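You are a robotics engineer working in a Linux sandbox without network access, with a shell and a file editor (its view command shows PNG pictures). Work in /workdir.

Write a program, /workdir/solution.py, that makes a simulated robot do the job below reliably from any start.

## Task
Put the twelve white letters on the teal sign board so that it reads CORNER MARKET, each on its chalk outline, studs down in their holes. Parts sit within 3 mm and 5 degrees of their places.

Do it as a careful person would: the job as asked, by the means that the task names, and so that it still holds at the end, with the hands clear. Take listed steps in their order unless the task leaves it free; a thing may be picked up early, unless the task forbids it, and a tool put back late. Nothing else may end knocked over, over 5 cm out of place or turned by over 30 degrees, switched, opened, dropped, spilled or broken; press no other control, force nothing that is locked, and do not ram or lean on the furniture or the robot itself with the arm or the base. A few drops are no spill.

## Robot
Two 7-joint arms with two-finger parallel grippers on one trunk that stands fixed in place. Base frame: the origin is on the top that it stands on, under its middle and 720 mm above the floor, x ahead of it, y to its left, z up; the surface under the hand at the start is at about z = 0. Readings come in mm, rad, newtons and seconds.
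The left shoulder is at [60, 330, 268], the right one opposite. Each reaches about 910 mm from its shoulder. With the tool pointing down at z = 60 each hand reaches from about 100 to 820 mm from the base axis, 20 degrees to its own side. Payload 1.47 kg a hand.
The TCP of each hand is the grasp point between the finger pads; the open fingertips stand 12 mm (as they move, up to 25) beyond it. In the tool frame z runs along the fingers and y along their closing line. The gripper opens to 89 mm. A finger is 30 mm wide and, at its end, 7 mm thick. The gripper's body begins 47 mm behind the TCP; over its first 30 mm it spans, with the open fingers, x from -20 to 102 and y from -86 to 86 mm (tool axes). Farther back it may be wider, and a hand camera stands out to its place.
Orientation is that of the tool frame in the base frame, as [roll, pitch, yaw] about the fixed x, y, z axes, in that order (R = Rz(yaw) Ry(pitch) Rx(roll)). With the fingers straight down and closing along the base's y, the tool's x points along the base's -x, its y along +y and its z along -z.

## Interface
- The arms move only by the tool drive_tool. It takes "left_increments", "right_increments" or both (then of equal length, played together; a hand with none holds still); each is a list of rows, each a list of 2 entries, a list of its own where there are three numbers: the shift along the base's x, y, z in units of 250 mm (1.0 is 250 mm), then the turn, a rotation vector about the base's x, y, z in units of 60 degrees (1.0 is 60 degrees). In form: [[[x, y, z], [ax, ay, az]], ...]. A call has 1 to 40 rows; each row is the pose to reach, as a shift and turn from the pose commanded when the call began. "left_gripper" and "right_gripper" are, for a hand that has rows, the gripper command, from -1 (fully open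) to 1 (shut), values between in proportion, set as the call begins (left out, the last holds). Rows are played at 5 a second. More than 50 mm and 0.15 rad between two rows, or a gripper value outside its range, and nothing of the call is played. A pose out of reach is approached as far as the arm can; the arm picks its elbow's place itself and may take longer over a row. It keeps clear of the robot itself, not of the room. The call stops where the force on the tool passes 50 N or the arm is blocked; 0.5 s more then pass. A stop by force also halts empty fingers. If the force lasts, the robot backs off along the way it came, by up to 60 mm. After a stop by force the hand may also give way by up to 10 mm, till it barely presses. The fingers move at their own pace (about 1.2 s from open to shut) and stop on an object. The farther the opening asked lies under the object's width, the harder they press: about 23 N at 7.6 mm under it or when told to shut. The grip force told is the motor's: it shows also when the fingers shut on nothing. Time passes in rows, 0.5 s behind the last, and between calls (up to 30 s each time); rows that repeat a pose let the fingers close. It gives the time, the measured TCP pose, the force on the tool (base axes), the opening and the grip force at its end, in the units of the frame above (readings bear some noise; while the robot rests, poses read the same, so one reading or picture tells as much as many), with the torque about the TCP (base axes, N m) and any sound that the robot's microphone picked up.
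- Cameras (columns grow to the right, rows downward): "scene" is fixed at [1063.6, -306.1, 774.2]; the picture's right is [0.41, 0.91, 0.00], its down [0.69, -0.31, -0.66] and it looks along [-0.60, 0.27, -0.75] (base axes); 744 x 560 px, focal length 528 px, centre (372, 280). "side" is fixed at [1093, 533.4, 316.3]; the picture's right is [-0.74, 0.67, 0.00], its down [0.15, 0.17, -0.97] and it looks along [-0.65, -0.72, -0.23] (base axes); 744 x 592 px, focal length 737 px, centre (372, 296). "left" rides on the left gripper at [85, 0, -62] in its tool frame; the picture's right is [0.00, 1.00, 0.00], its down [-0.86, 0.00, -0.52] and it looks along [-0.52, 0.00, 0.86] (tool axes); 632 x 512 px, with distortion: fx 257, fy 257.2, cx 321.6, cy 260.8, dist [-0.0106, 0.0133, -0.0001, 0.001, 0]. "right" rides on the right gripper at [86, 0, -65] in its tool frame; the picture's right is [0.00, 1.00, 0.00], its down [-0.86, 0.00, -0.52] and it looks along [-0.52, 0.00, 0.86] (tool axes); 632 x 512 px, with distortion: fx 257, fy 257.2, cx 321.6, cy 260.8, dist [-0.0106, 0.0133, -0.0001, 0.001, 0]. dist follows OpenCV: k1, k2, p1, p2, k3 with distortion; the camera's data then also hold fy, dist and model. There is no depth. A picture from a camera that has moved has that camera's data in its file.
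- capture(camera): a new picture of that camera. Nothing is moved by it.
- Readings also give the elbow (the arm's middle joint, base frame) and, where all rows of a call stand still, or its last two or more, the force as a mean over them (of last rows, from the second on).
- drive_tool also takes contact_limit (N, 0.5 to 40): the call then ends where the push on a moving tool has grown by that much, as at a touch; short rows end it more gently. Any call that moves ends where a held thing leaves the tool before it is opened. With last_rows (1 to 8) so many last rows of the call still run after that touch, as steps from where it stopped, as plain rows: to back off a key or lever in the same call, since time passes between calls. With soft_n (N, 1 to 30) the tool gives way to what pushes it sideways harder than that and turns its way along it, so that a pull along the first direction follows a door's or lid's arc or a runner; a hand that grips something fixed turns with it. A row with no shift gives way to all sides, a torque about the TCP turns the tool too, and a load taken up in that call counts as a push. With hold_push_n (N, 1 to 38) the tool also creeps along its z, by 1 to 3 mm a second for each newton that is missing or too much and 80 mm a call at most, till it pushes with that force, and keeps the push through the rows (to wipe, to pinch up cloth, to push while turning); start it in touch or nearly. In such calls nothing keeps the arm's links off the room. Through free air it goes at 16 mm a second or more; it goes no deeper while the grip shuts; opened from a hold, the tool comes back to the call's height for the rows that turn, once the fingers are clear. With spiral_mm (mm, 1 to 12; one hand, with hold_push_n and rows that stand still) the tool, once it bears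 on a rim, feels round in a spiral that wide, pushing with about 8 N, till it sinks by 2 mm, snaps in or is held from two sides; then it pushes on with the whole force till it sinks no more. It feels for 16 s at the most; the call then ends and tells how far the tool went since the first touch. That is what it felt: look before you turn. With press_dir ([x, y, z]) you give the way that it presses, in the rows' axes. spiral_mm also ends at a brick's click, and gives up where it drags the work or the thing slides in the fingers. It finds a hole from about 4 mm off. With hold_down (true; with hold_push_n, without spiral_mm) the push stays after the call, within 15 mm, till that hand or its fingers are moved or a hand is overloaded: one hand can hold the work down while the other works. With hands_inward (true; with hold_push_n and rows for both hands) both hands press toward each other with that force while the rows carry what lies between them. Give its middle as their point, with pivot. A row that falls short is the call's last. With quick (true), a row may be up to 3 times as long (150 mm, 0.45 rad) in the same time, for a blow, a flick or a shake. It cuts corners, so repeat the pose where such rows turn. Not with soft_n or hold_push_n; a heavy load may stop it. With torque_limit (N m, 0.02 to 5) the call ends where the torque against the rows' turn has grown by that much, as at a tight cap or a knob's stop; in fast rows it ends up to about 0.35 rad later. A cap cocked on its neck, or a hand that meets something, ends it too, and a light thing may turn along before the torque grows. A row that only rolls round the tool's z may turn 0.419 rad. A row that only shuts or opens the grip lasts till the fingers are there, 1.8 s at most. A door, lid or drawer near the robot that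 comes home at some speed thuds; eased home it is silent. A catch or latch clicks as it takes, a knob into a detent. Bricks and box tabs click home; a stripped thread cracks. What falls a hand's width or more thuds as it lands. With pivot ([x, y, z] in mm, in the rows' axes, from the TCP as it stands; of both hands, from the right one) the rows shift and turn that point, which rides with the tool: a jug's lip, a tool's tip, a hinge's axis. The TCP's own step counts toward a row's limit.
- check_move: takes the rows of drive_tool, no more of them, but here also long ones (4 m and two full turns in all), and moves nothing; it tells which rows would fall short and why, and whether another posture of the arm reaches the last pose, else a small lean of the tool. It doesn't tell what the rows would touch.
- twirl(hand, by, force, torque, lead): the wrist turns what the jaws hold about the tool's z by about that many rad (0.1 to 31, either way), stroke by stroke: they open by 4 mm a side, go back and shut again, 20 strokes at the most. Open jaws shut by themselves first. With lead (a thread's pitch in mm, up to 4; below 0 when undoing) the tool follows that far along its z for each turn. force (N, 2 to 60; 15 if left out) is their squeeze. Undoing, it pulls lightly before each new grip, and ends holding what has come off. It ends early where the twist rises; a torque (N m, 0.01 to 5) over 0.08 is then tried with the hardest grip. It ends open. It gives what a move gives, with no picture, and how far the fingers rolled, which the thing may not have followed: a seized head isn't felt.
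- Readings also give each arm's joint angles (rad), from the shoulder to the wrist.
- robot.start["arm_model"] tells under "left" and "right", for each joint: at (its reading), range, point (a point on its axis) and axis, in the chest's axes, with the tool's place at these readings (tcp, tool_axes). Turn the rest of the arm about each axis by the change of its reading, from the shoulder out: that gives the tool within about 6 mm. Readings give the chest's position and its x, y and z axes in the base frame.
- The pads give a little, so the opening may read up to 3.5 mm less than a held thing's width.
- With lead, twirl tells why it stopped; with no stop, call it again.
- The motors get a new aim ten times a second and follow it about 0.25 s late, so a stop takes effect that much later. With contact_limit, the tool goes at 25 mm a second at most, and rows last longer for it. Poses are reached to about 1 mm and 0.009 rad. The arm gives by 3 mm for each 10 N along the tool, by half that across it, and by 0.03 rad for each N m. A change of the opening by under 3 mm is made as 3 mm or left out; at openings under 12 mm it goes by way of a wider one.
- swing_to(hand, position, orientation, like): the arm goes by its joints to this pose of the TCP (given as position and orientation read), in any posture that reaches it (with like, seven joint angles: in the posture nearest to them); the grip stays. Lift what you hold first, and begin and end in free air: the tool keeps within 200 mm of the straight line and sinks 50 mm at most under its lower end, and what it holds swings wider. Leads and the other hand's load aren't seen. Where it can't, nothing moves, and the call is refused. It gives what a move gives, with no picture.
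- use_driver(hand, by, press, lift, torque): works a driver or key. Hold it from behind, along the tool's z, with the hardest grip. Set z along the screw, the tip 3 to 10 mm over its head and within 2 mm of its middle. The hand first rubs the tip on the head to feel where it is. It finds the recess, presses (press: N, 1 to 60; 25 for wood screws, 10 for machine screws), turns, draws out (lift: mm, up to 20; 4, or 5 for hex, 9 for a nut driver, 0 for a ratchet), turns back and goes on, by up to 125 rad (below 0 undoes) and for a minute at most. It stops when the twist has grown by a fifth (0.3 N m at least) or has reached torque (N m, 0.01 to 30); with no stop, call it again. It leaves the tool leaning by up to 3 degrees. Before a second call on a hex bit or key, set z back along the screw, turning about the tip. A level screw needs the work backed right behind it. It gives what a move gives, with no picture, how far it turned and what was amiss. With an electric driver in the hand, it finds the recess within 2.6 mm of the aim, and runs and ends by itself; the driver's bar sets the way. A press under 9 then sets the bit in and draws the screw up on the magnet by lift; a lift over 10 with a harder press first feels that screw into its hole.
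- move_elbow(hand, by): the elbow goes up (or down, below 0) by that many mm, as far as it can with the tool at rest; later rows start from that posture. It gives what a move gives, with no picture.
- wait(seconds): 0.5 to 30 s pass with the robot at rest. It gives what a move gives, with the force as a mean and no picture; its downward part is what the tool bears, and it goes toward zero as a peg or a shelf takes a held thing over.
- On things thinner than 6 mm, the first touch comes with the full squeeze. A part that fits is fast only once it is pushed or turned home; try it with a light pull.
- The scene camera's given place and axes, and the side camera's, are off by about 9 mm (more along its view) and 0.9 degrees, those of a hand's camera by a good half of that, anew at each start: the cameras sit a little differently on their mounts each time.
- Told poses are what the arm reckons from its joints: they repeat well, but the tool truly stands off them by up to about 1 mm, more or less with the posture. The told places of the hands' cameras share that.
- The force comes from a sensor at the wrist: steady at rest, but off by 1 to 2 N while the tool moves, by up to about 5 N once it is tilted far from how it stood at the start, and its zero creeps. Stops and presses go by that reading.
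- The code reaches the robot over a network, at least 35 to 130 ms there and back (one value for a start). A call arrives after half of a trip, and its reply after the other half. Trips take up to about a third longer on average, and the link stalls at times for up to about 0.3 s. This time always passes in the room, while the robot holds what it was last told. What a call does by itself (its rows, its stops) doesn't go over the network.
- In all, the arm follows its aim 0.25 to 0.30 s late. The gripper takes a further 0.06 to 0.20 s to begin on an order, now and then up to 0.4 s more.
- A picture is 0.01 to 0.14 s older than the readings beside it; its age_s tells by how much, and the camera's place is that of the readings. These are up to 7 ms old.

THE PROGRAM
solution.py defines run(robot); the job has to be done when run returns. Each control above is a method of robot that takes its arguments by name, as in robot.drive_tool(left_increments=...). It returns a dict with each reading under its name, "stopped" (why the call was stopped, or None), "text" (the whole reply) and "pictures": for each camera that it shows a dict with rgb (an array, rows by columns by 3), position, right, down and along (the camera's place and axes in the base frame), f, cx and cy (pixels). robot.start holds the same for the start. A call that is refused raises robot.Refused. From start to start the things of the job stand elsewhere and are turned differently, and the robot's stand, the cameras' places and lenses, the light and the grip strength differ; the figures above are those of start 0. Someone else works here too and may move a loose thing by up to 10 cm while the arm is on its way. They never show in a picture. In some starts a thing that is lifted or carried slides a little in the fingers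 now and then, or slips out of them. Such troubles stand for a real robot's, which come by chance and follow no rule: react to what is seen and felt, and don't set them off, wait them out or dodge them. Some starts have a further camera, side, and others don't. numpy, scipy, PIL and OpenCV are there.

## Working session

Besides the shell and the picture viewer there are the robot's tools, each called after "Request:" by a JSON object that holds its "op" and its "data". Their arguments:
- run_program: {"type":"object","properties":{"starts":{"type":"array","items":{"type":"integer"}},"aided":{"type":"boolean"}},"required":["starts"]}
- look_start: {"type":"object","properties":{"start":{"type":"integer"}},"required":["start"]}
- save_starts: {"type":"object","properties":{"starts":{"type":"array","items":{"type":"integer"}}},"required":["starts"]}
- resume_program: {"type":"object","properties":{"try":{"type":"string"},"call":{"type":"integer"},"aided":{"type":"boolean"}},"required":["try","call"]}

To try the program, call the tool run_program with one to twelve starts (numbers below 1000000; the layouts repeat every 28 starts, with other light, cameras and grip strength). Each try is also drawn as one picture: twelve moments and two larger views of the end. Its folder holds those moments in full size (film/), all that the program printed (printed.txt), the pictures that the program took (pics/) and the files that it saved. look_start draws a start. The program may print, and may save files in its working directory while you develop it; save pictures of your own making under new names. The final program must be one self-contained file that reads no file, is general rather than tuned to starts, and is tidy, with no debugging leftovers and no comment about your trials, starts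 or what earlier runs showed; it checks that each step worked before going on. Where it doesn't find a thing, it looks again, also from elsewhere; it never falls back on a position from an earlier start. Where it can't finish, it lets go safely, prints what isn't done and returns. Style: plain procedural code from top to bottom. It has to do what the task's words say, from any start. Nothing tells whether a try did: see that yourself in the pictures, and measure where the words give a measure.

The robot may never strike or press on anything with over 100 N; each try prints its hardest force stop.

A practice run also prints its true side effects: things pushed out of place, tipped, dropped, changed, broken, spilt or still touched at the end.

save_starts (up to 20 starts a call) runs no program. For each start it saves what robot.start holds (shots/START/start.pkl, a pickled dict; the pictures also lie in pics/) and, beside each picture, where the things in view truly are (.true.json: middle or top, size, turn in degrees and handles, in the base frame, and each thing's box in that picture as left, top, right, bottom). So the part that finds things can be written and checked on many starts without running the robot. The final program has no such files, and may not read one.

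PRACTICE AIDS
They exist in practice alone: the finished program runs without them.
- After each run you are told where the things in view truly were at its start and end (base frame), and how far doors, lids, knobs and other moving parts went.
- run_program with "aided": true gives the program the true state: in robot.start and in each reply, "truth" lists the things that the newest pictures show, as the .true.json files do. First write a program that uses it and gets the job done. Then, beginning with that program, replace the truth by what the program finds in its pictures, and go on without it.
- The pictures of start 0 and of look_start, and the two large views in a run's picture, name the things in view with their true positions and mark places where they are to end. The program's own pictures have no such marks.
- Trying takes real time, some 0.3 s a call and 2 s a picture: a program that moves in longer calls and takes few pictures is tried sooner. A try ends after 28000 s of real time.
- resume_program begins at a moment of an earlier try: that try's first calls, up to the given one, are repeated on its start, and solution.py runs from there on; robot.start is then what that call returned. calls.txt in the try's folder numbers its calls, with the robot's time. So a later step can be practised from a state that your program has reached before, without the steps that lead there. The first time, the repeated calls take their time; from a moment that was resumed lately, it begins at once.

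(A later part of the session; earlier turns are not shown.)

```bash
cd /workdir; ls -la . src dev runs view | head -120; cat src/p1_model.py
```

```text
.:
total 68
drwxr-xr-x  9 agent agent  4096 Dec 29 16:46 .
drwxr-xr-x 22 root  root   4096 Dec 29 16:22 ..
drwxr-xr-x  2 agent agent  4096 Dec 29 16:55 dev
drwxr-xr-x  2 agent agent  4096 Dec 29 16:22 pics
drwxr-xr-x  8 agent agent  4096 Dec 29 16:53 runs
drwxr-xr-x 30 agent agent  4096 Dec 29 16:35 shots
-rw-r--r--  1 agent agent 30326 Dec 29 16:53 solution.py
drwxr-xr-x  2 agent agent  4096 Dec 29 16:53 src
drwxr-xr-x  3 agent agent  4096 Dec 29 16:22 start0
drwxr-xr-x  2 agent agent  4096 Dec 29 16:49 view

dev:
total 45728
drwxr-xr-x 2 agent agent     4096 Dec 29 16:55 .
drwxr-xr-x 9 agent agent     4096 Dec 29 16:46 ..
-rw-r--r-- 1 agent agent     3303 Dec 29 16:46 base0.py
-rw-r--r-- 1 agent agent     1756 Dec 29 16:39 cal0.pkl
-rw-r--r-- 1 agent agent     2636 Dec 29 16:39 cal0.py
-rw-r--r-- 1 agent agent      176 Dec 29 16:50 cal1.npy
-rw-r--r-- 1 agent agent     1924 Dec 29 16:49 cal1.py
-rw-r--r-- 1 agent agent     1372 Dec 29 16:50 cal2.py
-rw-r--r-- 1 agent agent      397 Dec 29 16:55 cal3.py
-rw-r--r-- 1 agent agent      639 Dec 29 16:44 chroma.py
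-rw-r--r-- 1 agent agent     1701 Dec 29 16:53 collect.py
-rw-r--r-- 1 agent agent     1637 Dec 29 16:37 explib.py
-rw-r--r-- 1 agent agent      984 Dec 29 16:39 geo0.py
-rw-r--r-- 1 agent agent     1799 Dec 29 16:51 jig.py
-rw-r--r-- 1 agent agent     2529 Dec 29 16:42 kin0.py
-rw-r--r-- 1 agent agent      460 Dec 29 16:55 lib.py
-rw-r--r-- 1 agent agent 46740128 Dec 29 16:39 mosaic.npy
-rw-r--r-- 1 agent agent     6151 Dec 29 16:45 shapes.py
-rw-r--r-- 1 agent agent      718 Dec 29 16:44 sheet.py
-rw-r--r-- 1 agent agent     1024 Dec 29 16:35 summ.py

runs:
total 32
drwxr-xr-x 8 agent agent 4096 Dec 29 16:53 .
drwxr-xr-x 9 agent agent 4096 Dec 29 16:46 ..
drwxr-xr-x 3 agent agent 4096 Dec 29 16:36 003_start4
drwxr-xr-x 4 agent agent 4096 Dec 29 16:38 004_start0
drwxr-xr-x 4 agent agent 4096 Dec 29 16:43 005_start24
drwxr-xr-x 4 agent agent 4096 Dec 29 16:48 006_start26
drwxr-xr-x 4 agent agent 4096 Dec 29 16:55 007_start26
drwxr-xr-x 4 agent agent 4096 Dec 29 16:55 007_start32

src:
total 44
drwxr-xr-x 2 agent agent 4096 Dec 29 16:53 .
drwxr-xr-x 9 agent agent 4096 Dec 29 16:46 ..
-rw-r--r-- 1 agent agent 5672 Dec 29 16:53 p1_model.py
-rw-r--r-- 1 agent agent 6749 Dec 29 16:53 p2_shapes.py
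-rw-r--r-- 1 agent agent 9071 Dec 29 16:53 p3_arm.py
-rw-r--r-- 1 agent agent 7133 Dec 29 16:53 p4_camera.py

view:
total 5476
drwxr-xr-x 2 agent agent    4096 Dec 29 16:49 .
drwxr-xr-x 9 agent agent    4096 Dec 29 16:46 ..
-rw-r--r-- 1 agent agent  526526 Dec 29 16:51 a.jpg
-rw-r--r-- 1 agent agent 1498275 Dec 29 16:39 a.png
-rw-r--r-- 1 agent agent  439043 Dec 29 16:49 b.jpg
-rw-r--r-- 1 agent agent  637307 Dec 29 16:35 scenes0.jpg
-rw-r--r-- 1 agent agent  650394 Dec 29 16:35 scenes12.jpg
-rw-r--r-- 1 agent agent  641299 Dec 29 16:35 scenes18.jpg
-rw-r--r-- 1 agent agent  461516 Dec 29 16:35 scenes24.jpg
-rw-r--r-- 1 agent agent  732781 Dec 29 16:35 scenes6.jpg
"""Set twelve studded letters into the holes of a sign board, so that it reads CORNER MARKET.

The hand cameras are calibrated on the board's holes. Each letter is found by fitting its 3D shape
to several pictures, picked up, turned over or regripped where needed, measured again in the
fingers and lowered into its holes. Lengths are in mm, angles in rad; a pose is a 4x4 matrix.
"""
from functools import lru_cache
from types import SimpleNamespace

import cv2
import numpy as np
from scipy.optimize import least_squares
from scipy.spatial import ConvexHull
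from scipy.spatial.transform import Rotation

# ---------------------------------------------------------------- the parts

# A letter's frame: x to its right, y to its top, z out of its face, origin in the middle of its back.
THICK, STUD_LENGTH, STUD_RADIUS = 18.0, 10.0, 2.0
OUTLINES = {
    "A": ["-25.8,-28 -7.8,28 7.8,28 25.8,-28 11.4,-28 8.7,-19 -8.7,-19 -11.4,-28", "0,11.3 -5.3,-7.1 5.3,-7.1"],
    "C": ["23.7,-7.6 22.4,-12.2 20.3,-16.5 17.1,-20.9 12.9,-24.5 8,-26.8 2.6,-27.8 -2.8,-27.7 -8.1,-26.5 "
          "-12.9,-23.9 -17,-20.2 -20,-15.7 -22.1,-10.7 -23.3,-5.4 -23.7,0 -23.3,5.4 -22.1,10.7 -20,15.7 -17,20.2 "
          "-12.9,23.9 -8.1,26.5 -2.8,27.7 2.6,27.8 8,26.8 12.9,24.5 17.1,20.9 20.3,16.5 22.4,12.2 23.7,7.6 9.1,7.6 "
          "7.7,10.1 5.7,12.2 2.5,13.7 -1,13.9 -4.4,12.8 -7.1,10.4 -8.9,7.2 -9.8,3.7 -10.1,0 -9.8,-3.7 -8.9,-7.2 "
          "-7.1,-10.4 -4.4,-12.8 -1,-13.9 2.5,-13.7 5.7,-12.2 7.7,-10.1 9.1,-7.6"],
    "E": ["-15.8,-28 -15.8,28 15.8,28 15.8,15.6 -2,15.6 -2,6.3 13.7,6.3 13.7,-5.5 -2,-5.5 -2,-15.6 15.8,-15.6 "
          "15.8,-28"],
    "K": ["-22.8,-28 -22.8,28 -9.2,28 -9.2,3.7 6.2,28 21.9,28 3.8,0.8 22.8,-28 6.4,-28 -9.2,-3.3 -9.2,-28"],
    "M": ["-26.1,-28 -26.1,28 -11.1,28 0,-8.7 11.1,28 26.1,28 26.1,-28 13.8,-28 13.8,4.1 5.1,-28 -5.1,-28 "
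          "-13.8,4.1 -13.8,-28"],
    "N": ["-22.8,-28 -22.8,28 -9.2,28 9.2,-3.5 9.2,28 22.8,28 22.8,-28 9.2,-28 -9.2,3.5 -9.2,-28"],
    "O": ["0,27.9 5,27.3 9.6,25.4 13.6,22.4 16.9,18.7 19.4,14.4 21,9.7 22,4.9 22.3,0 22,-4.9 21,-9.7 19.4,-14.4 "
          "16.9,-18.7 13.6,-22.4 9.6,-25.4 5,-27.3 0,-27.9 -5,-27.3 -9.6,-25.4 -13.6,-22.4 -16.9,-18.7 -19.4,-14.4 "
          "-21,-9.7 -22,-4.9 -22.3,0 -22,4.9 -21,9.7 -19.4,14.4 -16.9,18.7 -13.6,22.4 -9.6,25.4 -5,27.3",
          "0,-13.9 3.7,-13.1 6.7,-10.9 8.7,-7.7 9.7,-4 10,0 9.7,4 8.7,7.7 6.7,10.9 3.7,13.1 0,13.9 -3.7,13.1 "
          "-6.7,10.9 -8.7,7.7 -9.7,4 -10,0 -9.7,-4 -8.7,-7.7 -6.7,-10.9 -3.7,-13.1"],
    "R": ["-20.1,-28 -20.1,28 1.3,28 7.3,27.2 11.3,25.6 14.7,23.1 17.2,19.8 18.9,16 19.7,11.8 19.6,7.6 18.7,3.5 "
          "16.8,-0.2 14,-3.4 8.8,-5.9 20.1,-28 4.9,-28 -5.1,-7.1 -6.5,-7.1 -6.5,-28",
          "-6.5,15 -6.5,3.2 0.2,3.2 2.7,3.6 4,4.3 5.5,6.3 6,9 5.5,11.8 4,13.8 2.7,14.5 0.2,15"],
    "T": ["-6.8,-28 -6.8,15.6 -19.8,15.6 -19.8,28 19.8,28 19.8,15.6 6.8,15.6 6.8,-28"],
}
STUDS = {"A": [(-18.9, -23), (4.1, 23)], "C": [(-5.8, -22), (9.2, 21)], "E": [(-11.1, 23), (10.9, -23)],
         "K": [(-18, 23), (13, -23)], "M": [(-20.8, -23), (21.2, 23)], "N": [(-18, -23), (18, 23)],
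         "O": [(0, -23), (0, 23)], "R": [(-15, 23), (12, -23)], "T": [(-15.2, 23), (1.8, -23)]}
REVERSIBLE = "NO"  # the same after half a turn, studs included

# The board's frame lies in the middle of its face, with x along the text.
BOARD_HEIGHT = 26.0
PLACES = [("C", -121.2, 41), ("O", -67, 41), ("R", -17, 41), ("N", 34, 41), ("E", 81.1, 41), ("R", 125, 41),
          ("M", -125.2, -41), ("A", -65.1, -41), ("R", -11, -41), ("K", 40, -41), ("E", 87.1, -41), ("T", 131.2, -41)]
HOLES = np.array([(x + u, y + v, 0) for name, x, y in PLACES for u, v in STUDS[name]])

HANDS = ("left", "right")
CAMERA_PLACE = np.array([85.0, 0.0, -63.0])  # in the tool frame
UP = np.array([0.0, 0.0, 1.0])


# ---------------------------------------------------------------- geometry

def turn(vector):
    """Rotation matrices from rotation vectors."""
    vector = np.asarray(vector, float)
    return Rotation.from_rotvec(vector.reshape(-1, 3)).as_matrix().reshape(vector.shape[:-1] + (3, 3))


def rotvec(matrix):
    return Rotation.from_matrix(matrix.reshape(-1, 3, 3)).as_rotvec().reshape(matrix.shape[:-2] + (3,))


def frame(rotation=np.eye(3), origin=(0, 0, 0)):
    rotation, origin = np.asarray(rotation, float), np.asarray(origin, float)
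    pose = np.zeros(np.broadcast_shapes(rotation.shape[:-2], origin.shape[:-1]) + (4, 4))
    pose[..., :3, :3], pose[..., :3, 3], pose[..., 3, 3] = rotation, origin, 1
    return pose


def shift(vector):
    return frame(origin=vector)


def nudge(six):
    """The pose for a small shift and rotation vector."""
    return frame(turn(six[..., 3:6]), six[..., :3])


def inverse(pose):
    back = np.swapaxes(pose[..., :3, :3], -1, -2)
    return frame(back, -(back @ pose[..., :3, 3:])[..., 0])


def apply(pose, points):
    return points @ np.swapaxes(pose[..., :3, :3], -1, -2) + pose[..., None, :3, 3]


def norm(vectors):
    return np.linalg.norm(vectors, axis=-1)


def unit(vectors):
    return vectors / np.maximum(norm(vectors), 1e-9)[..., None]


def apart(a, b):
    """Distance and angle between two poses."""
    return norm(a[..., :3, 3] - b[..., :3, 3]), norm(rotvec(a[..., :3, :3] @ np.swapaxes(b[..., :3, :3], -1, -2)))


def grid(*axes):
    """All combinations of the given values, one in each row."""
    return np.stack(np.meshgrid(*axes, indexing="ij"), -1).reshape(-1, len(axes)).astype(float)


def onto(a, b):
    """The shortest rotations that take the directions a to b."""
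    axis = np.cross(a, b + 1e-7)
    return turn(unit(axis) * np.arctan2(norm(axis), np.sum(a * b, -1))[..., None])
```

```bash
cd /workdir; cat src/p2_shapes.py src/p3_arm.py
```

```text
# ---------------------------------------------------------------- shapes of letters, hand and jig

def along_ring(ring, spacing, inset=0.0):
    """Evenly spread points on a polygon's sides, with the sides' directions."""
    points, directions = [], []
    for a, b in zip(ring, np.roll(ring, -1, 0)):
        length = norm(b - a)
        spare = inset if length > 7 else 0
        count = max(1, round((length - 2 * spare) / spacing))
        steps = spare + (np.arange(count) + 0.5) / count * (length - 2 * spare)
        points.append(a + np.outer(steps, unit(b - a)))
        directions.append(np.tile(unit(b - a), (count, 1)))
    return np.concatenate(points), np.concatenate(directions)


def at_height(points, z):
    return np.c_[points, np.full(len(points), float(z))]


@lru_cache(None)
def shape(name):
    """A letter's outline in the forms that seeing and gripping need."""
    rings = [np.array([pair.split(",") for pair in text.split()], float) for text in OUTLINES[name]]
    filled = np.zeros((321, 321), np.uint8)
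    cv2.fillPoly(filled, [np.round((ring + 40) * 64).astype(np.int32) for ring in rings], 1, shift=4)
    depth = (cv2.distanceTransform(filled, cv2.DIST_L2, 5) - cv2.distanceTransform(1 - filled, cv2.DIST_L2, 5)) / 4
    flat = grid(np.arange(-28, 28.1), np.arange(-28, 28.1))
    flat = flat[sample(depth, (flat + 40) * 4) > 0]
    rim, direction = (np.concatenate(part) for part in zip(*(along_ring(ring, 2.0, 0.8) for ring in rings)))
    corners = np.concatenate(rings)
    before = np.concatenate([unit(ring - np.roll(ring, 1, 0)) for ring in rings])
    after = np.concatenate([unit(np.roll(ring, -1, 0) - ring) for ring in rings])
    studs = np.array(STUDS[name], float)
    spin = np.linspace(0, 2 * np.pi, 8, endpoint=False)
    stud_rims = (studs[:, None] + STUD_RADIUS * np.c_[np.cos(spin), np.sin(spin)]).reshape(-1, 2)
    border = np.r_[corners, along_ring(rings[0], 1.0)[0]]
    skin = np.concatenate([at_height(border, z) for z in np.linspace(0, THICK, 13)]
                          + [at_height(flat, z) for z in (0, THICK)]
                          + [at_height(stud_rims, z) for z in np.linspace(-STUD_LENGTH, -1, 7)])
    tips = np.r_[at_height(rings[0], 0), at_height(rings[0], THICK), at_height(stud_rims, -STUD_LENGTH)]
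    return SimpleNamespace(rings=rings, depth=depth, flat=flat, rim=rim, direction=direction, corners=corners,
                           before=before, after=after, studs=studs, border=border, skin=skin,
                           hull=tips[ConvexHull(tips).vertices], middle=np.r_[flat.mean(0), THICK / 2])


def middle(name, pose):
    return apply(pose, shape(name).middle[None])[0]


def fingertip(opening):
    """How far the fingertips stand beyond the TCP; the fingers ride on 55 mm links."""
    return np.sqrt(55.0 ** 2 - (opening / 2 - 9.0) ** 2) - 30.0


def hand_boxes(opening):
    """The hand as boxes in the tool frame, each a low and a high corner; the fingers' boxes come first."""
    y, z = opening / 2, fingertip(opening)
    finger = [[(-15.5, y, z - 10), (15.5, y + 7.5, z)], [(-15.5, y, z - 38), (15.5, y + 12, z - 10)],
              [(-15.5, y, z - 50), (15.5, y + 19, z - 38)], [(-14, y - 2, z - 75), (14, y + 36, z - 50)],
              [(-9, y + 10, -85), (9, y + 48, z - 62)]]
    other = [[(a[0], -b[1], a[2]), (b[0], -a[1], b[2])] for a, b in finger]
    body = [[(-27, -54, -80), (33, 54, -46)], [(-38, -54, -150), (38, 54, -80)], [(-58, -22, -124), (-30, 22, -84)],
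            [(76, -15, -104), (114, 15, -58)], [(38, -7, -130), (85, 7, -88)], [(-40, -54, -190), (40, 40, -150)]]
    return np.array([box for pair in zip(finger, other) for box in pair] + body, float)


def box_skin(box, spacing):
    """Points on the surface of a box."""
    points = grid(*[np.linspace(a, b, int(np.ceil((b - a) / spacing)) + 1) for a, b in box.T])
    return points[(np.isclose(points, box[0]) | np.isclose(points, box[1])).any(1)]


@lru_cache(None)
def hand_skin(opening):
    """Points on the finger blades, set closely, and on the rest of the hand."""
    boxes = hand_boxes(opening)
    return (np.concatenate([box_skin(box, 4.0) for box in boxes[:4]]),
            np.concatenate([box_skin(box, 13.0) for box in boxes[4:]]))


# The jig's base plates, racks and stops and the board itself, as boxes in the board's frame.
JIG = np.array([[(-340, -103, -26), (340, 103, -12)], [(-303, 103, -26), (53, 283, -12)],
                [(-295, 109, -12), (45, 279, 0)], [(-322, -95, -12), (-222, 95, 0)], [(222, -95, -12), (322, 95, 0)],
                [(-137, -101, -12), (137, 101, -3)], [(-207, -52, -12), (207, 52, -3)],
                [(-195, -87, -12), (195, 87, 0)]], float)

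# The robot's fixed parts (both arm columns, the mast and its foot), each a line and a radius.
FIXED_PARTS = [((60, 330, 0), (60, 330, 300), 58), ((60, -330, 0), (60, -330, 300), 58),
               ((0, 0, 100), (-160, 0, 830), 18), ((-85, 0, 95), (55, 0, 95), 36), ((0, 0, 0), (0, 0, 50), 46)]

# The height map covers this part of the table with 1 mm cells.
MAP_ORIGIN, MAP_SIZE = np.array([-150.0, -480.0]), (1250, 960)


def stamp(heights, points):
    """Raise a height map to the given points."""
    cells = np.round(points[:, :2] - MAP_ORIGIN).astype(int).clip(0, np.array(MAP_SIZE) - 1)
    np.maximum.at(heights, tuple(cells.T), points[:, 2])


def height_at(heights, points):
    cells = np.round(points[..., :2] - MAP_ORIGIN).astype(np.int32).clip(0, np.array(MAP_SIZE) - 1)
    return heights[cells[..., 0], cells[..., 1]]


def jig_heights(board):
    heights = np.full(MAP_SIZE, board[2, 3] - BOARD_HEIGHT, np.float32)
    for low, high in JIG:
        stamp(heights, apply(board, grid(*[np.arange(a, b + 0.1, 0.5) for a, b in zip(low[:2], high[:2])], [high[2]])))
    return heights


def disc(radius):
    return cv2.getStructuringElement(cv2.MORPH_ELLIPSE, (2 * radius + 1, 2 * radius + 1))


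def obstacles(cell, without=None):
    """Height maps of all that lies on the table, widened by a tight, a fair and a wide margin."""
    heights = np.maximum(cell.ground, cell.clutter)
    for letter in cell.letters:
        if letter is not without and letter is not cell.held:
            stamp(heights, apply(letter.pose, shape(letter.name).skin))
    return SimpleNamespace(tight=cv2.dilate(heights, disc(2)), fair=cv2.dilate(heights, disc(4)),
                           wide=cv2.dilate(heights, disc(9)))


def off_robot(points):
    """The distance of points from the robot's fixed parts."""
    gaps = []
    for a, b, radius in FIXED_PARTS:
        line = np.subtract(b, a)
        part = np.clip((points - a) @ line / (line @ line), 0, 1)
        gaps.append(norm(points - a - part[..., None] * line) - radius)
    return np.min(gaps, 0)


# ---------------------------------------------------------------- the arms

def make_arm(start, hand):
    """An arm's joint axes in the base frame, and balls that cover its forearm and wrist."""
    model = start["arm_model"][hand]
    chest = frame(np.array(start["chest axes"]).T, start["chest position"])
    axis, point = unit(np.array(model["axis"]) @ chest[:3, :3].T), apply(chest, np.array(model["point"]))
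    twist = np.zeros((7, 4, 4))
    twist[:, :3, :3], twist[:, :3, 3] = np.cross(np.eye(3)[None], axis[:, None]), np.cross(point, axis)
    tool = chest @ frame(np.array(model["tool_axes"]).T, model["tcp"])
    forearm = axis[4] * np.sign(axis[4] @ (point[3] - point[4]))
    balls = [(3, point[4] + forearm * s) for s in range(0, 321, 40)]
    balls += [(5, point[6] - tool[:3, 2] * s) for s in (20, 65, 110)]
    return SimpleNamespace(at=np.array(model["at"]), range=np.array(model["range"]), axis=axis, point=point,
                           twist=twist, tool=tool, balls=balls)


def links(arm, joints):
    """How far each link has moved from where the arm's model shows it."""
    angle = (joints - arm.at)[..., None, None]
    moved = np.eye(4) + np.sin(angle) * arm.twist + (1 - np.cos(angle)) * (arm.twist @ arm.twist)
    for i in range(1, 7):
        moved[..., i, :, :] = moved[..., i - 1, :, :] @ moved[..., i, :, :]
    return moved


def tool_at(arm, joints):
    return links(arm, joints)[..., 6, :, :] @ arm.tool


def solve(arm, poses, joints, swivel=None):
    """Joint angles for tool poses, from a guess, and whether they get there with room to spare."""
    joints = np.array(joints, float)
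    for step in range(12 if swivel is None else 30):
        moved = links(arm, joints)
        tool = moved[..., 6, :, :] @ arm.tool
        error = np.concatenate([(poses[..., :3, 3] - tool[..., :3, 3]) / 300,
                                rotvec(poses[..., :3, :3] @ np.swapaxes(tool[..., :3, :3], -1, -2))], -1)
        axis = (moved[..., :3, :3] @ arm.axis[..., None])[..., 0]
        point = apply(moved, arm.point[:, None])[..., 0, :]
        effect = np.concatenate([np.cross(axis, tool[..., None, :3, 3] - point) / 300, axis], -1)
        change = np.zeros_like(joints)
        if swivel is not None and step < 22:
            change[..., 2] = 0.5 * (swivel - joints[..., 2])
        rest = error - (change[..., None, :] @ effect)[..., 0, :]
        damped = np.swapaxes(effect, -1, -2) @ effect + 1e-3 * np.eye(6)
        change += (effect @ np.linalg.solve(damped, rest[..., None]))[..., 0]
        joints += change / np.maximum(1, 2 * np.abs(change).max(-1, keepdims=True))
        if swivel is not None:
            joints[..., 6] = (joints[..., 6] + np.pi) % (2 * np.pi) - np.pi
        joints[..., 3] = joints[..., 3].clip(0.45, 3.3)
    spare = np.minimum(joints - arm.range[:, 0], arm.range[:, 1] - joints).min(-1)
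    return joints, (norm(error) < 0.003) & (spare > 0.06) & (joints[..., 3] > 0.58)


def arm_clear(arm, joints, room, margin=10.0):
    """Whether the forearm and wrist keep off the table's things and the robot's fixed parts."""
    moved = links(arm, joints)
    balls = np.concatenate([apply(moved[..., link, :, :], ball[None]) for link, ball in arm.balls], -2)
    return ((off_robot(balls) > 45 + margin) & (balls[..., 2] > height_at(room.wide, balls) + 65 + margin)).all(-1)


def postures(cell, hand, poses, room, swivels=(0.0,)):
    """For each tool pose, the usable posture nearest to the present one, and its cost (inf where there is none)."""
    arm, now = cell.arms[hand], joint_angles(cell, hand)
    wrist = poses[:, :3, 3] - 247 * poses[:, :3, 2] - arm.point[0]
    best, best_cost = np.zeros((len(poses), 7)), np.full(len(poses), np.inf)
    near = np.nonzero(norm(wrist) < 730)[0]
    for swivel in swivels if len(near) else ():
        guess = np.tile([0, 0.2, swivel, 1.7, 0, 0.8, 0], (len(near), 1))
        guess[:, 0] = np.arctan2(wrist[near, 1], wrist[near, 0]) * arm.axis[0, 2]
        tool = tool_at(arm, guess)
        rest = onto(poses[near, :3, 2], tool[:, :3, 2]) @ poses[near, :3, :3] @ np.swapaxes(tool[:, :3, :3], -1, -2)
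        guess[:, 6] = np.sum(rotvec(rest) * tool[:, :3, 2], -1) * (arm.axis[6] @ arm.tool[:3, 2])
        joints, reached = solve(arm, poses[near], guess, swivel)
        cost = np.abs(joints - now).max(-1) + 0.3 * np.abs(joints[:, [2, 4]]).sum(-1)
        cost[~(reached & arm_clear(arm, joints, room))] = np.inf
        better = cost < best_cost[near]
        best[near[better]], best_cost[near[better]] = joints[better], cost[better]
    return best, best_cost


def hand_gap(poses, opening, room, extra=None):
    """The least height of the hand, and of any further points in its frame, over the things on the table."""
    blades, rest = hand_skin(round(opening))
    points = apply(poses, np.concatenate([blades[::9], rest[::2]] + ([] if extra is None else [extra])))
    return np.minimum(points[..., 2] - height_at(room.wide, points), 3 * off_robot(points)).min(-1)


# ---------------------------------------------------------------- moving

def command(cell, control, **arguments):
    """Run one of the robot's controls and keep its readings; returns why it stopped, or None."""
    reply = getattr(cell.robot, control)(**arguments)
    cell.readings = {**cell.readings, **reply}
    return reply["stopped"]


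def tool_pose(cell, hand):
    return frame(Rotation.from_euler("xyz", cell.readings[hand + "_orientation"]).as_matrix(),
                 cell.readings[hand + "_position"])


def joint_angles(cell, hand):
    return np.array(cell.readings[hand + "_joint angles"])


def opening_of(cell, hand):
    return cell.readings[hand + "_gripper_width"]


def rows_to(cell, hand, pose, step):
    """Rows for a straight move from the commanded pose."""
    way = pose[:3, 3] - cell.aim[hand][:3, 3]
    spin = rotvec(pose[:3, :3] @ cell.aim[hand][:3, :3].T)
    count = int(np.clip(np.ceil(max(norm(way) / step, norm(spin) / 0.12)), 1, 39))
    return [[(way / 250 * part).tolist(), (np.degrees(spin) / 60 * part).tolist()]
            for part in np.arange(1, count + 1) / count]


def drive(cell, hand, pose, step=35.0, opening=None, **options):
    """Move a tool in a straight line; returns whether it arrived."""
    options[hand + "_increments"] = rows_to(cell, hand, pose, step)
    if opening is not None:
        options[hand + "_gripper"] = float(np.clip(1 - opening / 44.4, -1, 1))
    stopped = command(cell, "drive_tool", **options)
    distance, angle = apart(tool_pose(cell, hand), pose)
    arrived = not stopped and distance < 4 and angle < 0.05
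    cell.aim[hand] = pose if arrived else tool_pose(cell, hand)
    return arrived


def set_opening(cell, hand, opening):
    if abs(opening_of(cell, hand) - opening) > 1.5:
        drive(cell, hand, cell.aim[hand], opening=opening)


def swing(cell, hand, pose, joints):
    """Move an arm by its joints; returns whether it arrived."""
    try:
        stopped = command(cell, "swing_to", hand=hand, position=pose[:3, 3].tolist(), like=joints.tolist(),
                          orientation=Rotation.from_matrix(pose[:3, :3]).as_euler("xyz").tolist())
    except cell.robot.Refused:
        return False
    arrived = not stopped and apart(tool_pose(cell, hand), pose)[0] < 4
    cell.aim[hand] = pose if arrived else tool_pose(cell, hand)
    return arrived


def way_is_clear(cell, hand, joints, room):
    """Whether the hand and what it holds stay well over the table on the joints' direct way through these postures."""
    way = np.concatenate([np.linspace(a, b, 25) for a, b in zip(joints, joints[1:])])
    load = None if cell.held is None else apply(cell.in_hand, shape(cell.held.name).hull)
    gaps = hand_gap(tool_at(cell.arms[hand], way), opening_of(cell, hand), room, load)
    return gaps.min() > min(25, gaps[0] - 3, gaps[-1] - 3) and arm_clear(cell.arms[hand], way, room, 0).all()


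def travel(cell, hand, pose, joints, room):
    """Swing a hand to a pose in free air, by way of a high posture where the direct way is too low."""
    park(cell, HANDS[hand == "left"])
    arm, now = cell.arms[hand], joint_angles(cell, hand)
    cell.parked.discard(hand)
    if not way_is_clear(cell, hand, [now, joints], room):
        for blend, lift in grid((0.3, 0.6, 1.0), (0.5, 0.2, 0.8))[:, ::-1]:
            via = now + blend * (joints - now)
            via += lift * (np.array([0.6 * via[0], -0.3, 0, 1.9, 0, 1.3, via[6]]) - via)
            if way_is_clear(cell, hand, [now, via, joints], room):
                if not swing(cell, hand, tool_at(arm, via), via):
                    return False
                break
        else:
            return False
    return swing(cell, hand, pose, joints)


def park(cell, hand):
    """Swing an empty hand out to its own side, high over the table."""
    if hand not in cell.parked:
        arm = cell.arms[hand]
        joints = np.array([-0.6, -0.6, 0, 2.2, 0, 1.25, np.clip(joint_angles(cell, hand)[6], -2.8, 2.8)])
        if swing(cell, hand, tool_at(arm, joints), joints):
            cell.parked.add(hand)
```

```bash
cd /workdir; cat src/p4_camera.py dev/collect.py dev/lib.py dev/sheet.py dev/summ.py dev/base0.py
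```

```text
# ---------------------------------------------------------------- pictures and the board

def make_view(picture, hand, tool, opening):
    """A picture freed of lens distortion, with its camera's told pose."""
    lens = np.array([[picture["f"], 0, picture["cx"]], [0, picture.get("fy", picture["f"]), picture["cy"]], [0, 0, 1]])
    height, width = picture["rgb"].shape[:2]
    maps = cv2.initUndistortRectifyMap(lens, np.array(picture.get("dist", np.zeros(5)), float), None, lens,
                                       (width, height), cv2.CV_32FC1)
    rgb = cv2.remap(picture["rgb"].astype(np.float32), *maps, cv2.INTER_CUBIC, borderMode=cv2.BORDER_REPLICATE)
    axes = Rotation.from_matrix(np.array([picture["right"], picture["down"], picture["along"]]).T).as_matrix()
    told = frame(axes, picture["position"])
    inside = (maps[0] > 2) & (maps[0] < width - 3) & (maps[1] > 2) & (maps[1] < height - 3)
    return SimpleNamespace(rgb=rgb.clip(0, 255), inside=inside, focal=lens[[0, 1], [0, 1]], centre=lens[:2, 2],
                           told=told, pose=told, hand=hand, tool=tool, opening=opening)


def project(view, points, pose=None):
    pose = view.pose if pose is None else pose
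    seen = (points - pose[:3, 3]) @ pose[:3, :3]
    return seen[..., :2] / np.maximum(seen[..., 2:], 1.0) * view.focal + view.centre


def rays(view, pixels):
    flat = (pixels - view.centre) / view.focal
    return np.concatenate([flat, np.ones(flat.shape[:-1] + (1,))], -1) @ view.pose[:3, :3].T


def on_level(view, pixels, height):
    """Where the pixels' rays meet a level plane."""
    ray, eye = rays(view, pixels), view.pose[:3, 3]
    return eye + ray * ((height - eye[2]) / np.minimum(ray[..., 2:], -1e-3))


def sample(image, pixels):
    """Bilinear samples of a picture at pixel positions of any shape; zero outside it."""
    flat = pixels.reshape(-1, 2).astype(np.float32).clip(-9, 9999)
    padded = np.zeros((len(flat) // 256 + 1, 256, 2), np.float32)
    padded.reshape(-1, 2)[:len(flat)] = flat
    values = cv2.remap(image, padded, None, cv2.INTER_LINEAR)
    return values.reshape((-1,) + image.shape[2:])[:len(flat)].reshape(pixels.shape[:-1] + image.shape[2:])


def blur(image, sigma):
    return cv2.GaussianBlur(image.astype(np.float32), (0, 0), sigma)


def teal(view):
    soft = blur(view.rgb, 1.5) + 4
    return (soft[..., 1] > 1.15 * soft[..., 0]) & (soft[..., 2] > 1.05 * soft[..., 0]) & (soft[..., 1] > 35)


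def dark_spots(view):
    """The pixel centres of hole-like spots on teal ground."""
    green = blur(view.rgb[..., 1], 0.6)
    ground = cv2.medianBlur(view.rgb[..., 1].astype(np.uint8), 25).astype(np.float32)
    around = blur(teal(view), 7)
    count, _, stats, centres = cv2.connectedComponentsWithStats((green < 0.68 * ground).astype(np.uint8))
    spots = []
    for (_, _, width, height, area), centre in zip(stats[1:], centres[1:]):
        if 5 <= area <= 260 and area > 0.55 * width * height and sample(around, centre) > 0.3:
            for _ in range(3):
                near = centre + grid(*[np.arange(-10, 10.1, 0.5)] * 2)
                near = near[norm((near - centre) / (np.array([width, height]) / 2 + 1.5)) < 1]
                shade = sample(green, near) / sample(ground, centre)
                weight = np.clip(0.8 - shade, 0, 0.25) + 1e-6
                centre = weight @ near / weight.sum()
            spots.append(centre)
    return np.array(spots).reshape(-1, 2)


def match_holes(view):
    """Pairs of pixel positions and board holes in a picture, or None where the pattern isn't seen."""
    pixels = dark_spots(view)[:40]
    if len(pixels) < 10:
        return None
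    seen = on_level(view, pixels, BOARD_HEIGHT) @ [1, 1j, 0]
    holes = HOLES @ [1, 1j, 0]
    first, second = np.nonzero(np.abs(holes[:, None] - holes) > 70)
    best, best_count = None, 9
    for a, b in np.argwhere(np.triu(np.abs(np.abs(seen[:, None] - seen) - 170) < 90))[::5]:
        factor = (holes[second] - holes[first]) / (seen[b] - seen[a])
        likely = np.abs(np.abs(factor) - 1) < 0.12
        moved = holes[first[likely], None] + factor[likely, None] * (seen - seen[a])
        gaps = np.abs(moved[..., None] - holes)
        counts = (gaps.min(2) < 2.5).sum(1)
        if len(counts) and counts.max() > best_count:
            best, best_count = gaps[counts.argmax()], counts.max()
    if best is None or best_count < 0.7 * min(len(pixels), len(HOLES)):
        return None
    found = best.min(1) < 3.5
    return pixels[found], HOLES[best.argmin(1)[found]]


def rough_board(view, pixels, holes):
    """The board's pose from one picture's holes, as far as the camera's pose is right."""
    seen, model = on_level(view, pixels, BOARD_HEIGHT), holes
    spin = np.angle(np.sum(((seen - seen.mean(0)) @ [1, 1j, 0]) * ((model - model.mean(0)) @ [1, -1j, 0])))
    return frame(turn(spin * UP), seen.mean(0) - turn(spin * UP) @ model.mean(0))


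def adjust(sightings):
    """The board's pose and the error of a camera's mount, from (view, pixels, holes) of several pictures."""
    board = rough_board(*sightings[0])
    leeway = np.r_[[15] * 3, [0.03] * 3, 50, 50, 3, 0.002, 0.002, 0.5,
                   np.tile([0.3] * 3 + [0.001] * 3, len(sightings))]

    def misfit(x):
        poses = nudge((x * leeway).reshape(-1, 6))
        errors = [project(view, apply(board @ poses[1], holes), view.told @ poses[0] @ own) - pixels
                  for (view, pixels, holes), own in zip(sightings, poses[2:])]
        return np.r_[np.concatenate(errors).ravel() / 0.2, x]

    fit = least_squares(misfit, least_squares(misfit, 0 * leeway).x, loss="soft_l1")
    poses = nudge((fit.x * leeway).reshape(-1, 6))
    return board @ poses[1], poses[0], 0.2 * np.median(np.abs(fit.fun[:-len(leeway)]))


def capture(cell, hand):
    picture = cell.robot.capture(camera=hand)["pictures"][hand]
    view = make_view(picture, hand, tool_pose(cell, hand), opening_of(cell, hand))
    view.pose = view.told @ cell.mount[hand]
    return view


def viewpoints(target, direction, distance, rolls):
    """Tool poses whose camera sees a point, clear of the fingers, when looking from the given direction."""
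    sight = unit(np.array([-0.19, 0, 0.98]))
    rotation = onto(-UP, -unit(direction)) @ turn(np.outer(rolls, UP)) @ np.diag([-1.0, 1, -1]) @ onto(sight, UP)
    return frame(rotation, target - rotation @ (sight * distance + CAMERA_PLACE))


def look(cell, hand, target, directions, distance, room, rolls=np.arange(8) * np.pi / 4):
    """A picture of a point from the first of the directions that the hand can reach, or None."""
    for direction in directions:
        poses = viewpoints(target, direction, distance, rolls)
        joints, cost = postures(cell, hand, poses, room)
        cost[hand_gap(poses, opening_of(cell, hand), room) < 30] = np.inf
        for i in np.argsort(cost)[:3]:
            if np.isfinite(cost[i]) and travel(cell, hand, poses[i], joints[i], room):
                return capture(cell, hand)
    return None


def slanted(tilt, bearing):
    return np.array([np.sin(tilt) * np.cos(bearing), np.sin(tilt) * np.sin(bearing), np.cos(tilt)])

import pickle,time
def run(robot):
    st=robot.start
    cell=SimpleNamespace(robot=robot,readings=st,arms={h:make_arm(st,h) for h in HANDS},parked=set(),held=None,letters=[],mount={h:np.eye(4) for h in HANDS},ground=np.full(MAP_SIZE,45,np.float32),clutter=np.zeros(MAP_SIZE,np.float32))
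    cell.clutter[1000:,:]=110
    cell.aim={h:tool_pose(cell,h) for h in HANDS}
    room=obstacles(cell); shots=[]
    cap=robot.capture
    def rec(camera):
        r=cap(camera=camera); shots.append(dict(cam=camera,tag=tag,pic=r['pictures'][camera],tool=tool_pose(cell,camera),opening=opening_of(cell,camera),q=joint_angles(cell,camera))); return r
    cell.robot=SimpleNamespace(capture=rec,swing_to=robot.swing_to,drive_tool=robot.drive_tool,Refused=robot.Refused,wait=robot.wait)
    B=np.array([420,36,26.])
    for h in HANDS:
        set_opening(cell,h,20)
        s=1 if h=='left' else -1
        tag='cal'
        for tilt,bear,roll in((.2,np.pi,0),(.5,s*1.57,-s*1.57),(.45,0,np.pi),(.45,-s*1.57,-s*1.57),(.5,np.pi,np.pi)):
            v=look(cell,h,B,[slanted(tilt,bear)],220,room,np.array([roll]))
            if v is None: print('no cal',h,tilt,bear,roll)
            elif tilt==.2 or bear==0:
                command(cell,'wait',seconds=.5); tag='cal2'; capture(cell,h); tag='cal'
        tag='survey'
        for k,y in enumerate((60,220) if h=='left' else (-110,-280)):
            for x in (790,620,450,280,120)[::1-2*k]:
                v=look(cell,h,np.array([x,y,15.]),[UP,slanted(.3,np.pi if x>500 else 0),slanted(.6,np.pi if x>500 else 0)],255,room,np.array([0,np.pi]))
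                if v is None: print('no view',h,x,y)
    pickle.dump(dict(start=st,shots=shots),open('shots.pkl','wb'))
import pickle,time,sys,glob,json
sys.path.insert(0,'/workdir/dev')
from sheet import sheet
for f in sorted(glob.glob('/workdir/src/p*.py')): exec(compile(open(f).read(),f,'exec'))
np.set_printoptions(precision=2,suppress=True,linewidth=200)
def load_views(path):
    D=pickle.load(open(path,'rb')); V=[]
    for s in D['shots']:
        v=make_view(s['pic'],s['cam'],s['tool'],s['opening']); v.tag=s['tag']; v.age=s['pic']['age_s']; V.append(v)
    return D,V
import pickle,cv2,numpy as np,sys
def sheet(ims,cols,out,size=None):
    if size: ims=[cv2.resize(i,size,interpolation=cv2.INTER_AREA) for i in ims]
    h=max(i.shape[0] for i in ims); w=max(i.shape[1] for i in ims); rows=-(-len(ims)//cols)
    W=np.zeros((rows*h,cols*w,3),np.uint8)
    for k,im in enumerate(ims): W[k//cols*h:k//cols*h+im.shape[0],k%cols*w:k%cols*w+im.shape[1]]=im
    cv2.imwrite(out,W[:,:,::-1],[cv2.IMWRITE_JPEG_QUALITY,92] if out.endswith('jpg') else [])
if __name__=='__main__':
    d=pickle.load(open(sys.argv[1],'rb')); print([(i,s['cam'],s['tag']) for i,s in enumerate(d['shots'])])
    sheet([d['shots'][int(i)]['pic']['rgb'] for i in sys.argv[2].split(',')],int(sys.argv[3]),'view/a.jpg')
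import pickle, json, glob, numpy as np
from PIL import Image, ImageDraw
for i in range(28):
    s=pickle.load(open(f'shots/{i}/start.pkl','rb'))
    th={}
    for f in glob.glob(f'shots/{i}/pics/*.true.json'):
        for t in json.load(open(f))['things']:
            th[(t['name'],tuple(t['centre']))]=t
    print('==',i,list(s['pictures']),s['left_position'],s['right_position'],s['chest position'], s['pictures']['scene']['position'])
    for k,t in sorted(th.items()):
        print('   ',t['name'].replace('cut ','').replace(' letter',''),[int(x) for x in t['centre']],[int(x) for x in t['size']],int(t['yaw']),t['tilt'], end=';')
    print()
for j in range(0,28,6):
    W=Image.new('RGB',(744*3,560*2))
    for k in range(6):
        if j+k<28:
            s=pickle.load(open(f'shots/{j+k}/start.pkl','rb'))
            im=Image.fromarray(s['pictures']['scene']['rgb']); ImageDraw.Draw(im).text((5,5),str(j+k),fill='yellow')
            W.paste(im,(744*(k%3),560*(k//3)))
    W.save(f'view/scenes{j}.jpg',quality=90)
def make_arm(start,hand):
    m=start['arm_model'][hand]; chest=frame(np.array(start['chest axes']).T,start['chest position'])
    axis=unit(np.array(m['axis'])@chest[:3,:3].T)
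    point=apply(chest,np.array(m['point']))
    K=np.zeros((7,4,4)); K[:,:3,:3]=np.cross(np.eye(3)[None],axis[:,None]); K[:,:3,3]=-np.cross(axis,point)
    return SimpleNamespace(at=np.array(m['at']),range=np.array(m['range']),axis=axis,point=point,K=K,K2=K@K,tool=chest@frame(np.array(m['tool_axes']).T,m['tcp']))
def links(arm,q):
    a=(q-arm.at)[...,None,None]; E=np.eye(4)+np.sin(a)*arm.K+(1-np.cos(a))*arm.K2
    for i in range(1,7): E[...,i,:,:]=E[...,i-1,:,:]@E[...,i,:,:]
    return E
def fk(arm,q): return links(arm,np.asarray(q,float))[...,6,:,:]@arm.tool
def ik(arm,T,q,n=40,pull=.1):
    q=np.array(np.broadcast_to(q,np.broadcast_shapes(T.shape[:-2],np.shape(q)[:-1])+(7,)),float)
    for it in range(n):
        E=links(arm,q); F=E[...,6,:,:]@arm.tool
        e=np.concatenate([(T[...,:3,3]-F[...,:3,3])/300,rotvec(T[...,:3,:3]@np.swapaxes(F[...,:3,:3],-1,-2))],-1)
        w=(E[...,:3,:3]@arm.axis[...,None])[...,0]; p=(E[...,:3,:3]@arm.point[...,None])[...,0]+E[...,:3,3]
        Jt=np.concatenate([np.cross(w,F[...,None,:3,3]-p)/300,w],-1); J=np.swapaxes(Jt,-1,-2)
        z=np.zeros_like(q)
        if it<n-8: z[...,2]=-pull*q[...,2]
        d=z+(Jt@np.linalg.solve(J@Jt+2e-3*np.eye(6),(e-(J@z[...,None])[...,0])[...,None]))[...,0]
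        q+=d*np.minimum(1,.5/np.abs(d).max(-1,keepdims=True).clip(1e-9))
        q[...,[0,4,6]]=(q[...,[0,4,6]]+np.pi)%(2*np.pi)-np.pi
        q=np.clip(q,arm.range[:,0],arm.range[:,1])
    return q,np.linalg.norm(e,axis=-1)*300
DOWN=np.diag([-1.,1,-1])
def ori(yaw=0,pitch=0,roll=0):
    return turn([0,0,np.radians(yaw)])@turn([0,np.radians(pitch),0])@turn([np.radians(roll),0,0])@DOWN
def tcp(r,h): return frame(Rotation.from_euler('xyz',r[h+'_orientation']).as_matrix(),r[h+'_position'])
import time,pickle
np.set_printoptions(precision=2,suppress=True,linewidth=200)
G=SimpleNamespace()
def init(robot):
    G.robot=robot; G.arms={h:make_arm(robot.start,h) for h in HANDS}; G.last=robot.start; G.shots=[]
def swing(h,T,quiet=True):
    p=T[:3,3]; R=T[:3,:3]; a=G.arms[h]; s=-1 if h=='left' else 1
    az=np.arctan2(p[1]-a.point[0,1],p[0]-a.point[0,0])
    seeds=np.array([[s*az,0,0,1.5,0,1.4,j] for j in(-2,0,2)])
    q,e=ik(a,T,seeds); k=np.argmin(e+abs(q[:,6])+3*abs(q[:,4])); q=q[k]
    if e[k]>1: print('no ik',h,p); return
    try: r=G.robot.swing_to(hand=h,position=list(map(float,p)),orientation=list(Rotation.from_matrix(R).as_euler('xyz')),like=list(q))
    except G.robot.Refused as ex: print('refused',h,p,q,ex); return
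    G.last=r
    if r['stopped']: print(r['stopped'])
    return r
def snap(h,tag=''):
    r=G.robot.capture(camera=h); G.shots.append(dict(cam=h,tag=tag,pic=r['pictures'][h],read={k:v for k,v in G.last.items() if k not in('pictures','truth','text')},truth=r.get('truth')))
def save(): pickle.dump(dict(start=G.robot.start,shots=G.shots),open('shots.pkl','wb'))
def aim(target,R,dist):
    return frame(R,np.array(target)-R@(np.array([-.19,0,.98])*dist+[85,0,-62]))
def drive(h,rows,**k):
    G.last=G.robot.drive_tool(**{h+'_increments':[[list(np.array(r[:3])/250),list(np.array(r[3:])/np.radians(60))] for r in rows]},**k); return G.last
```

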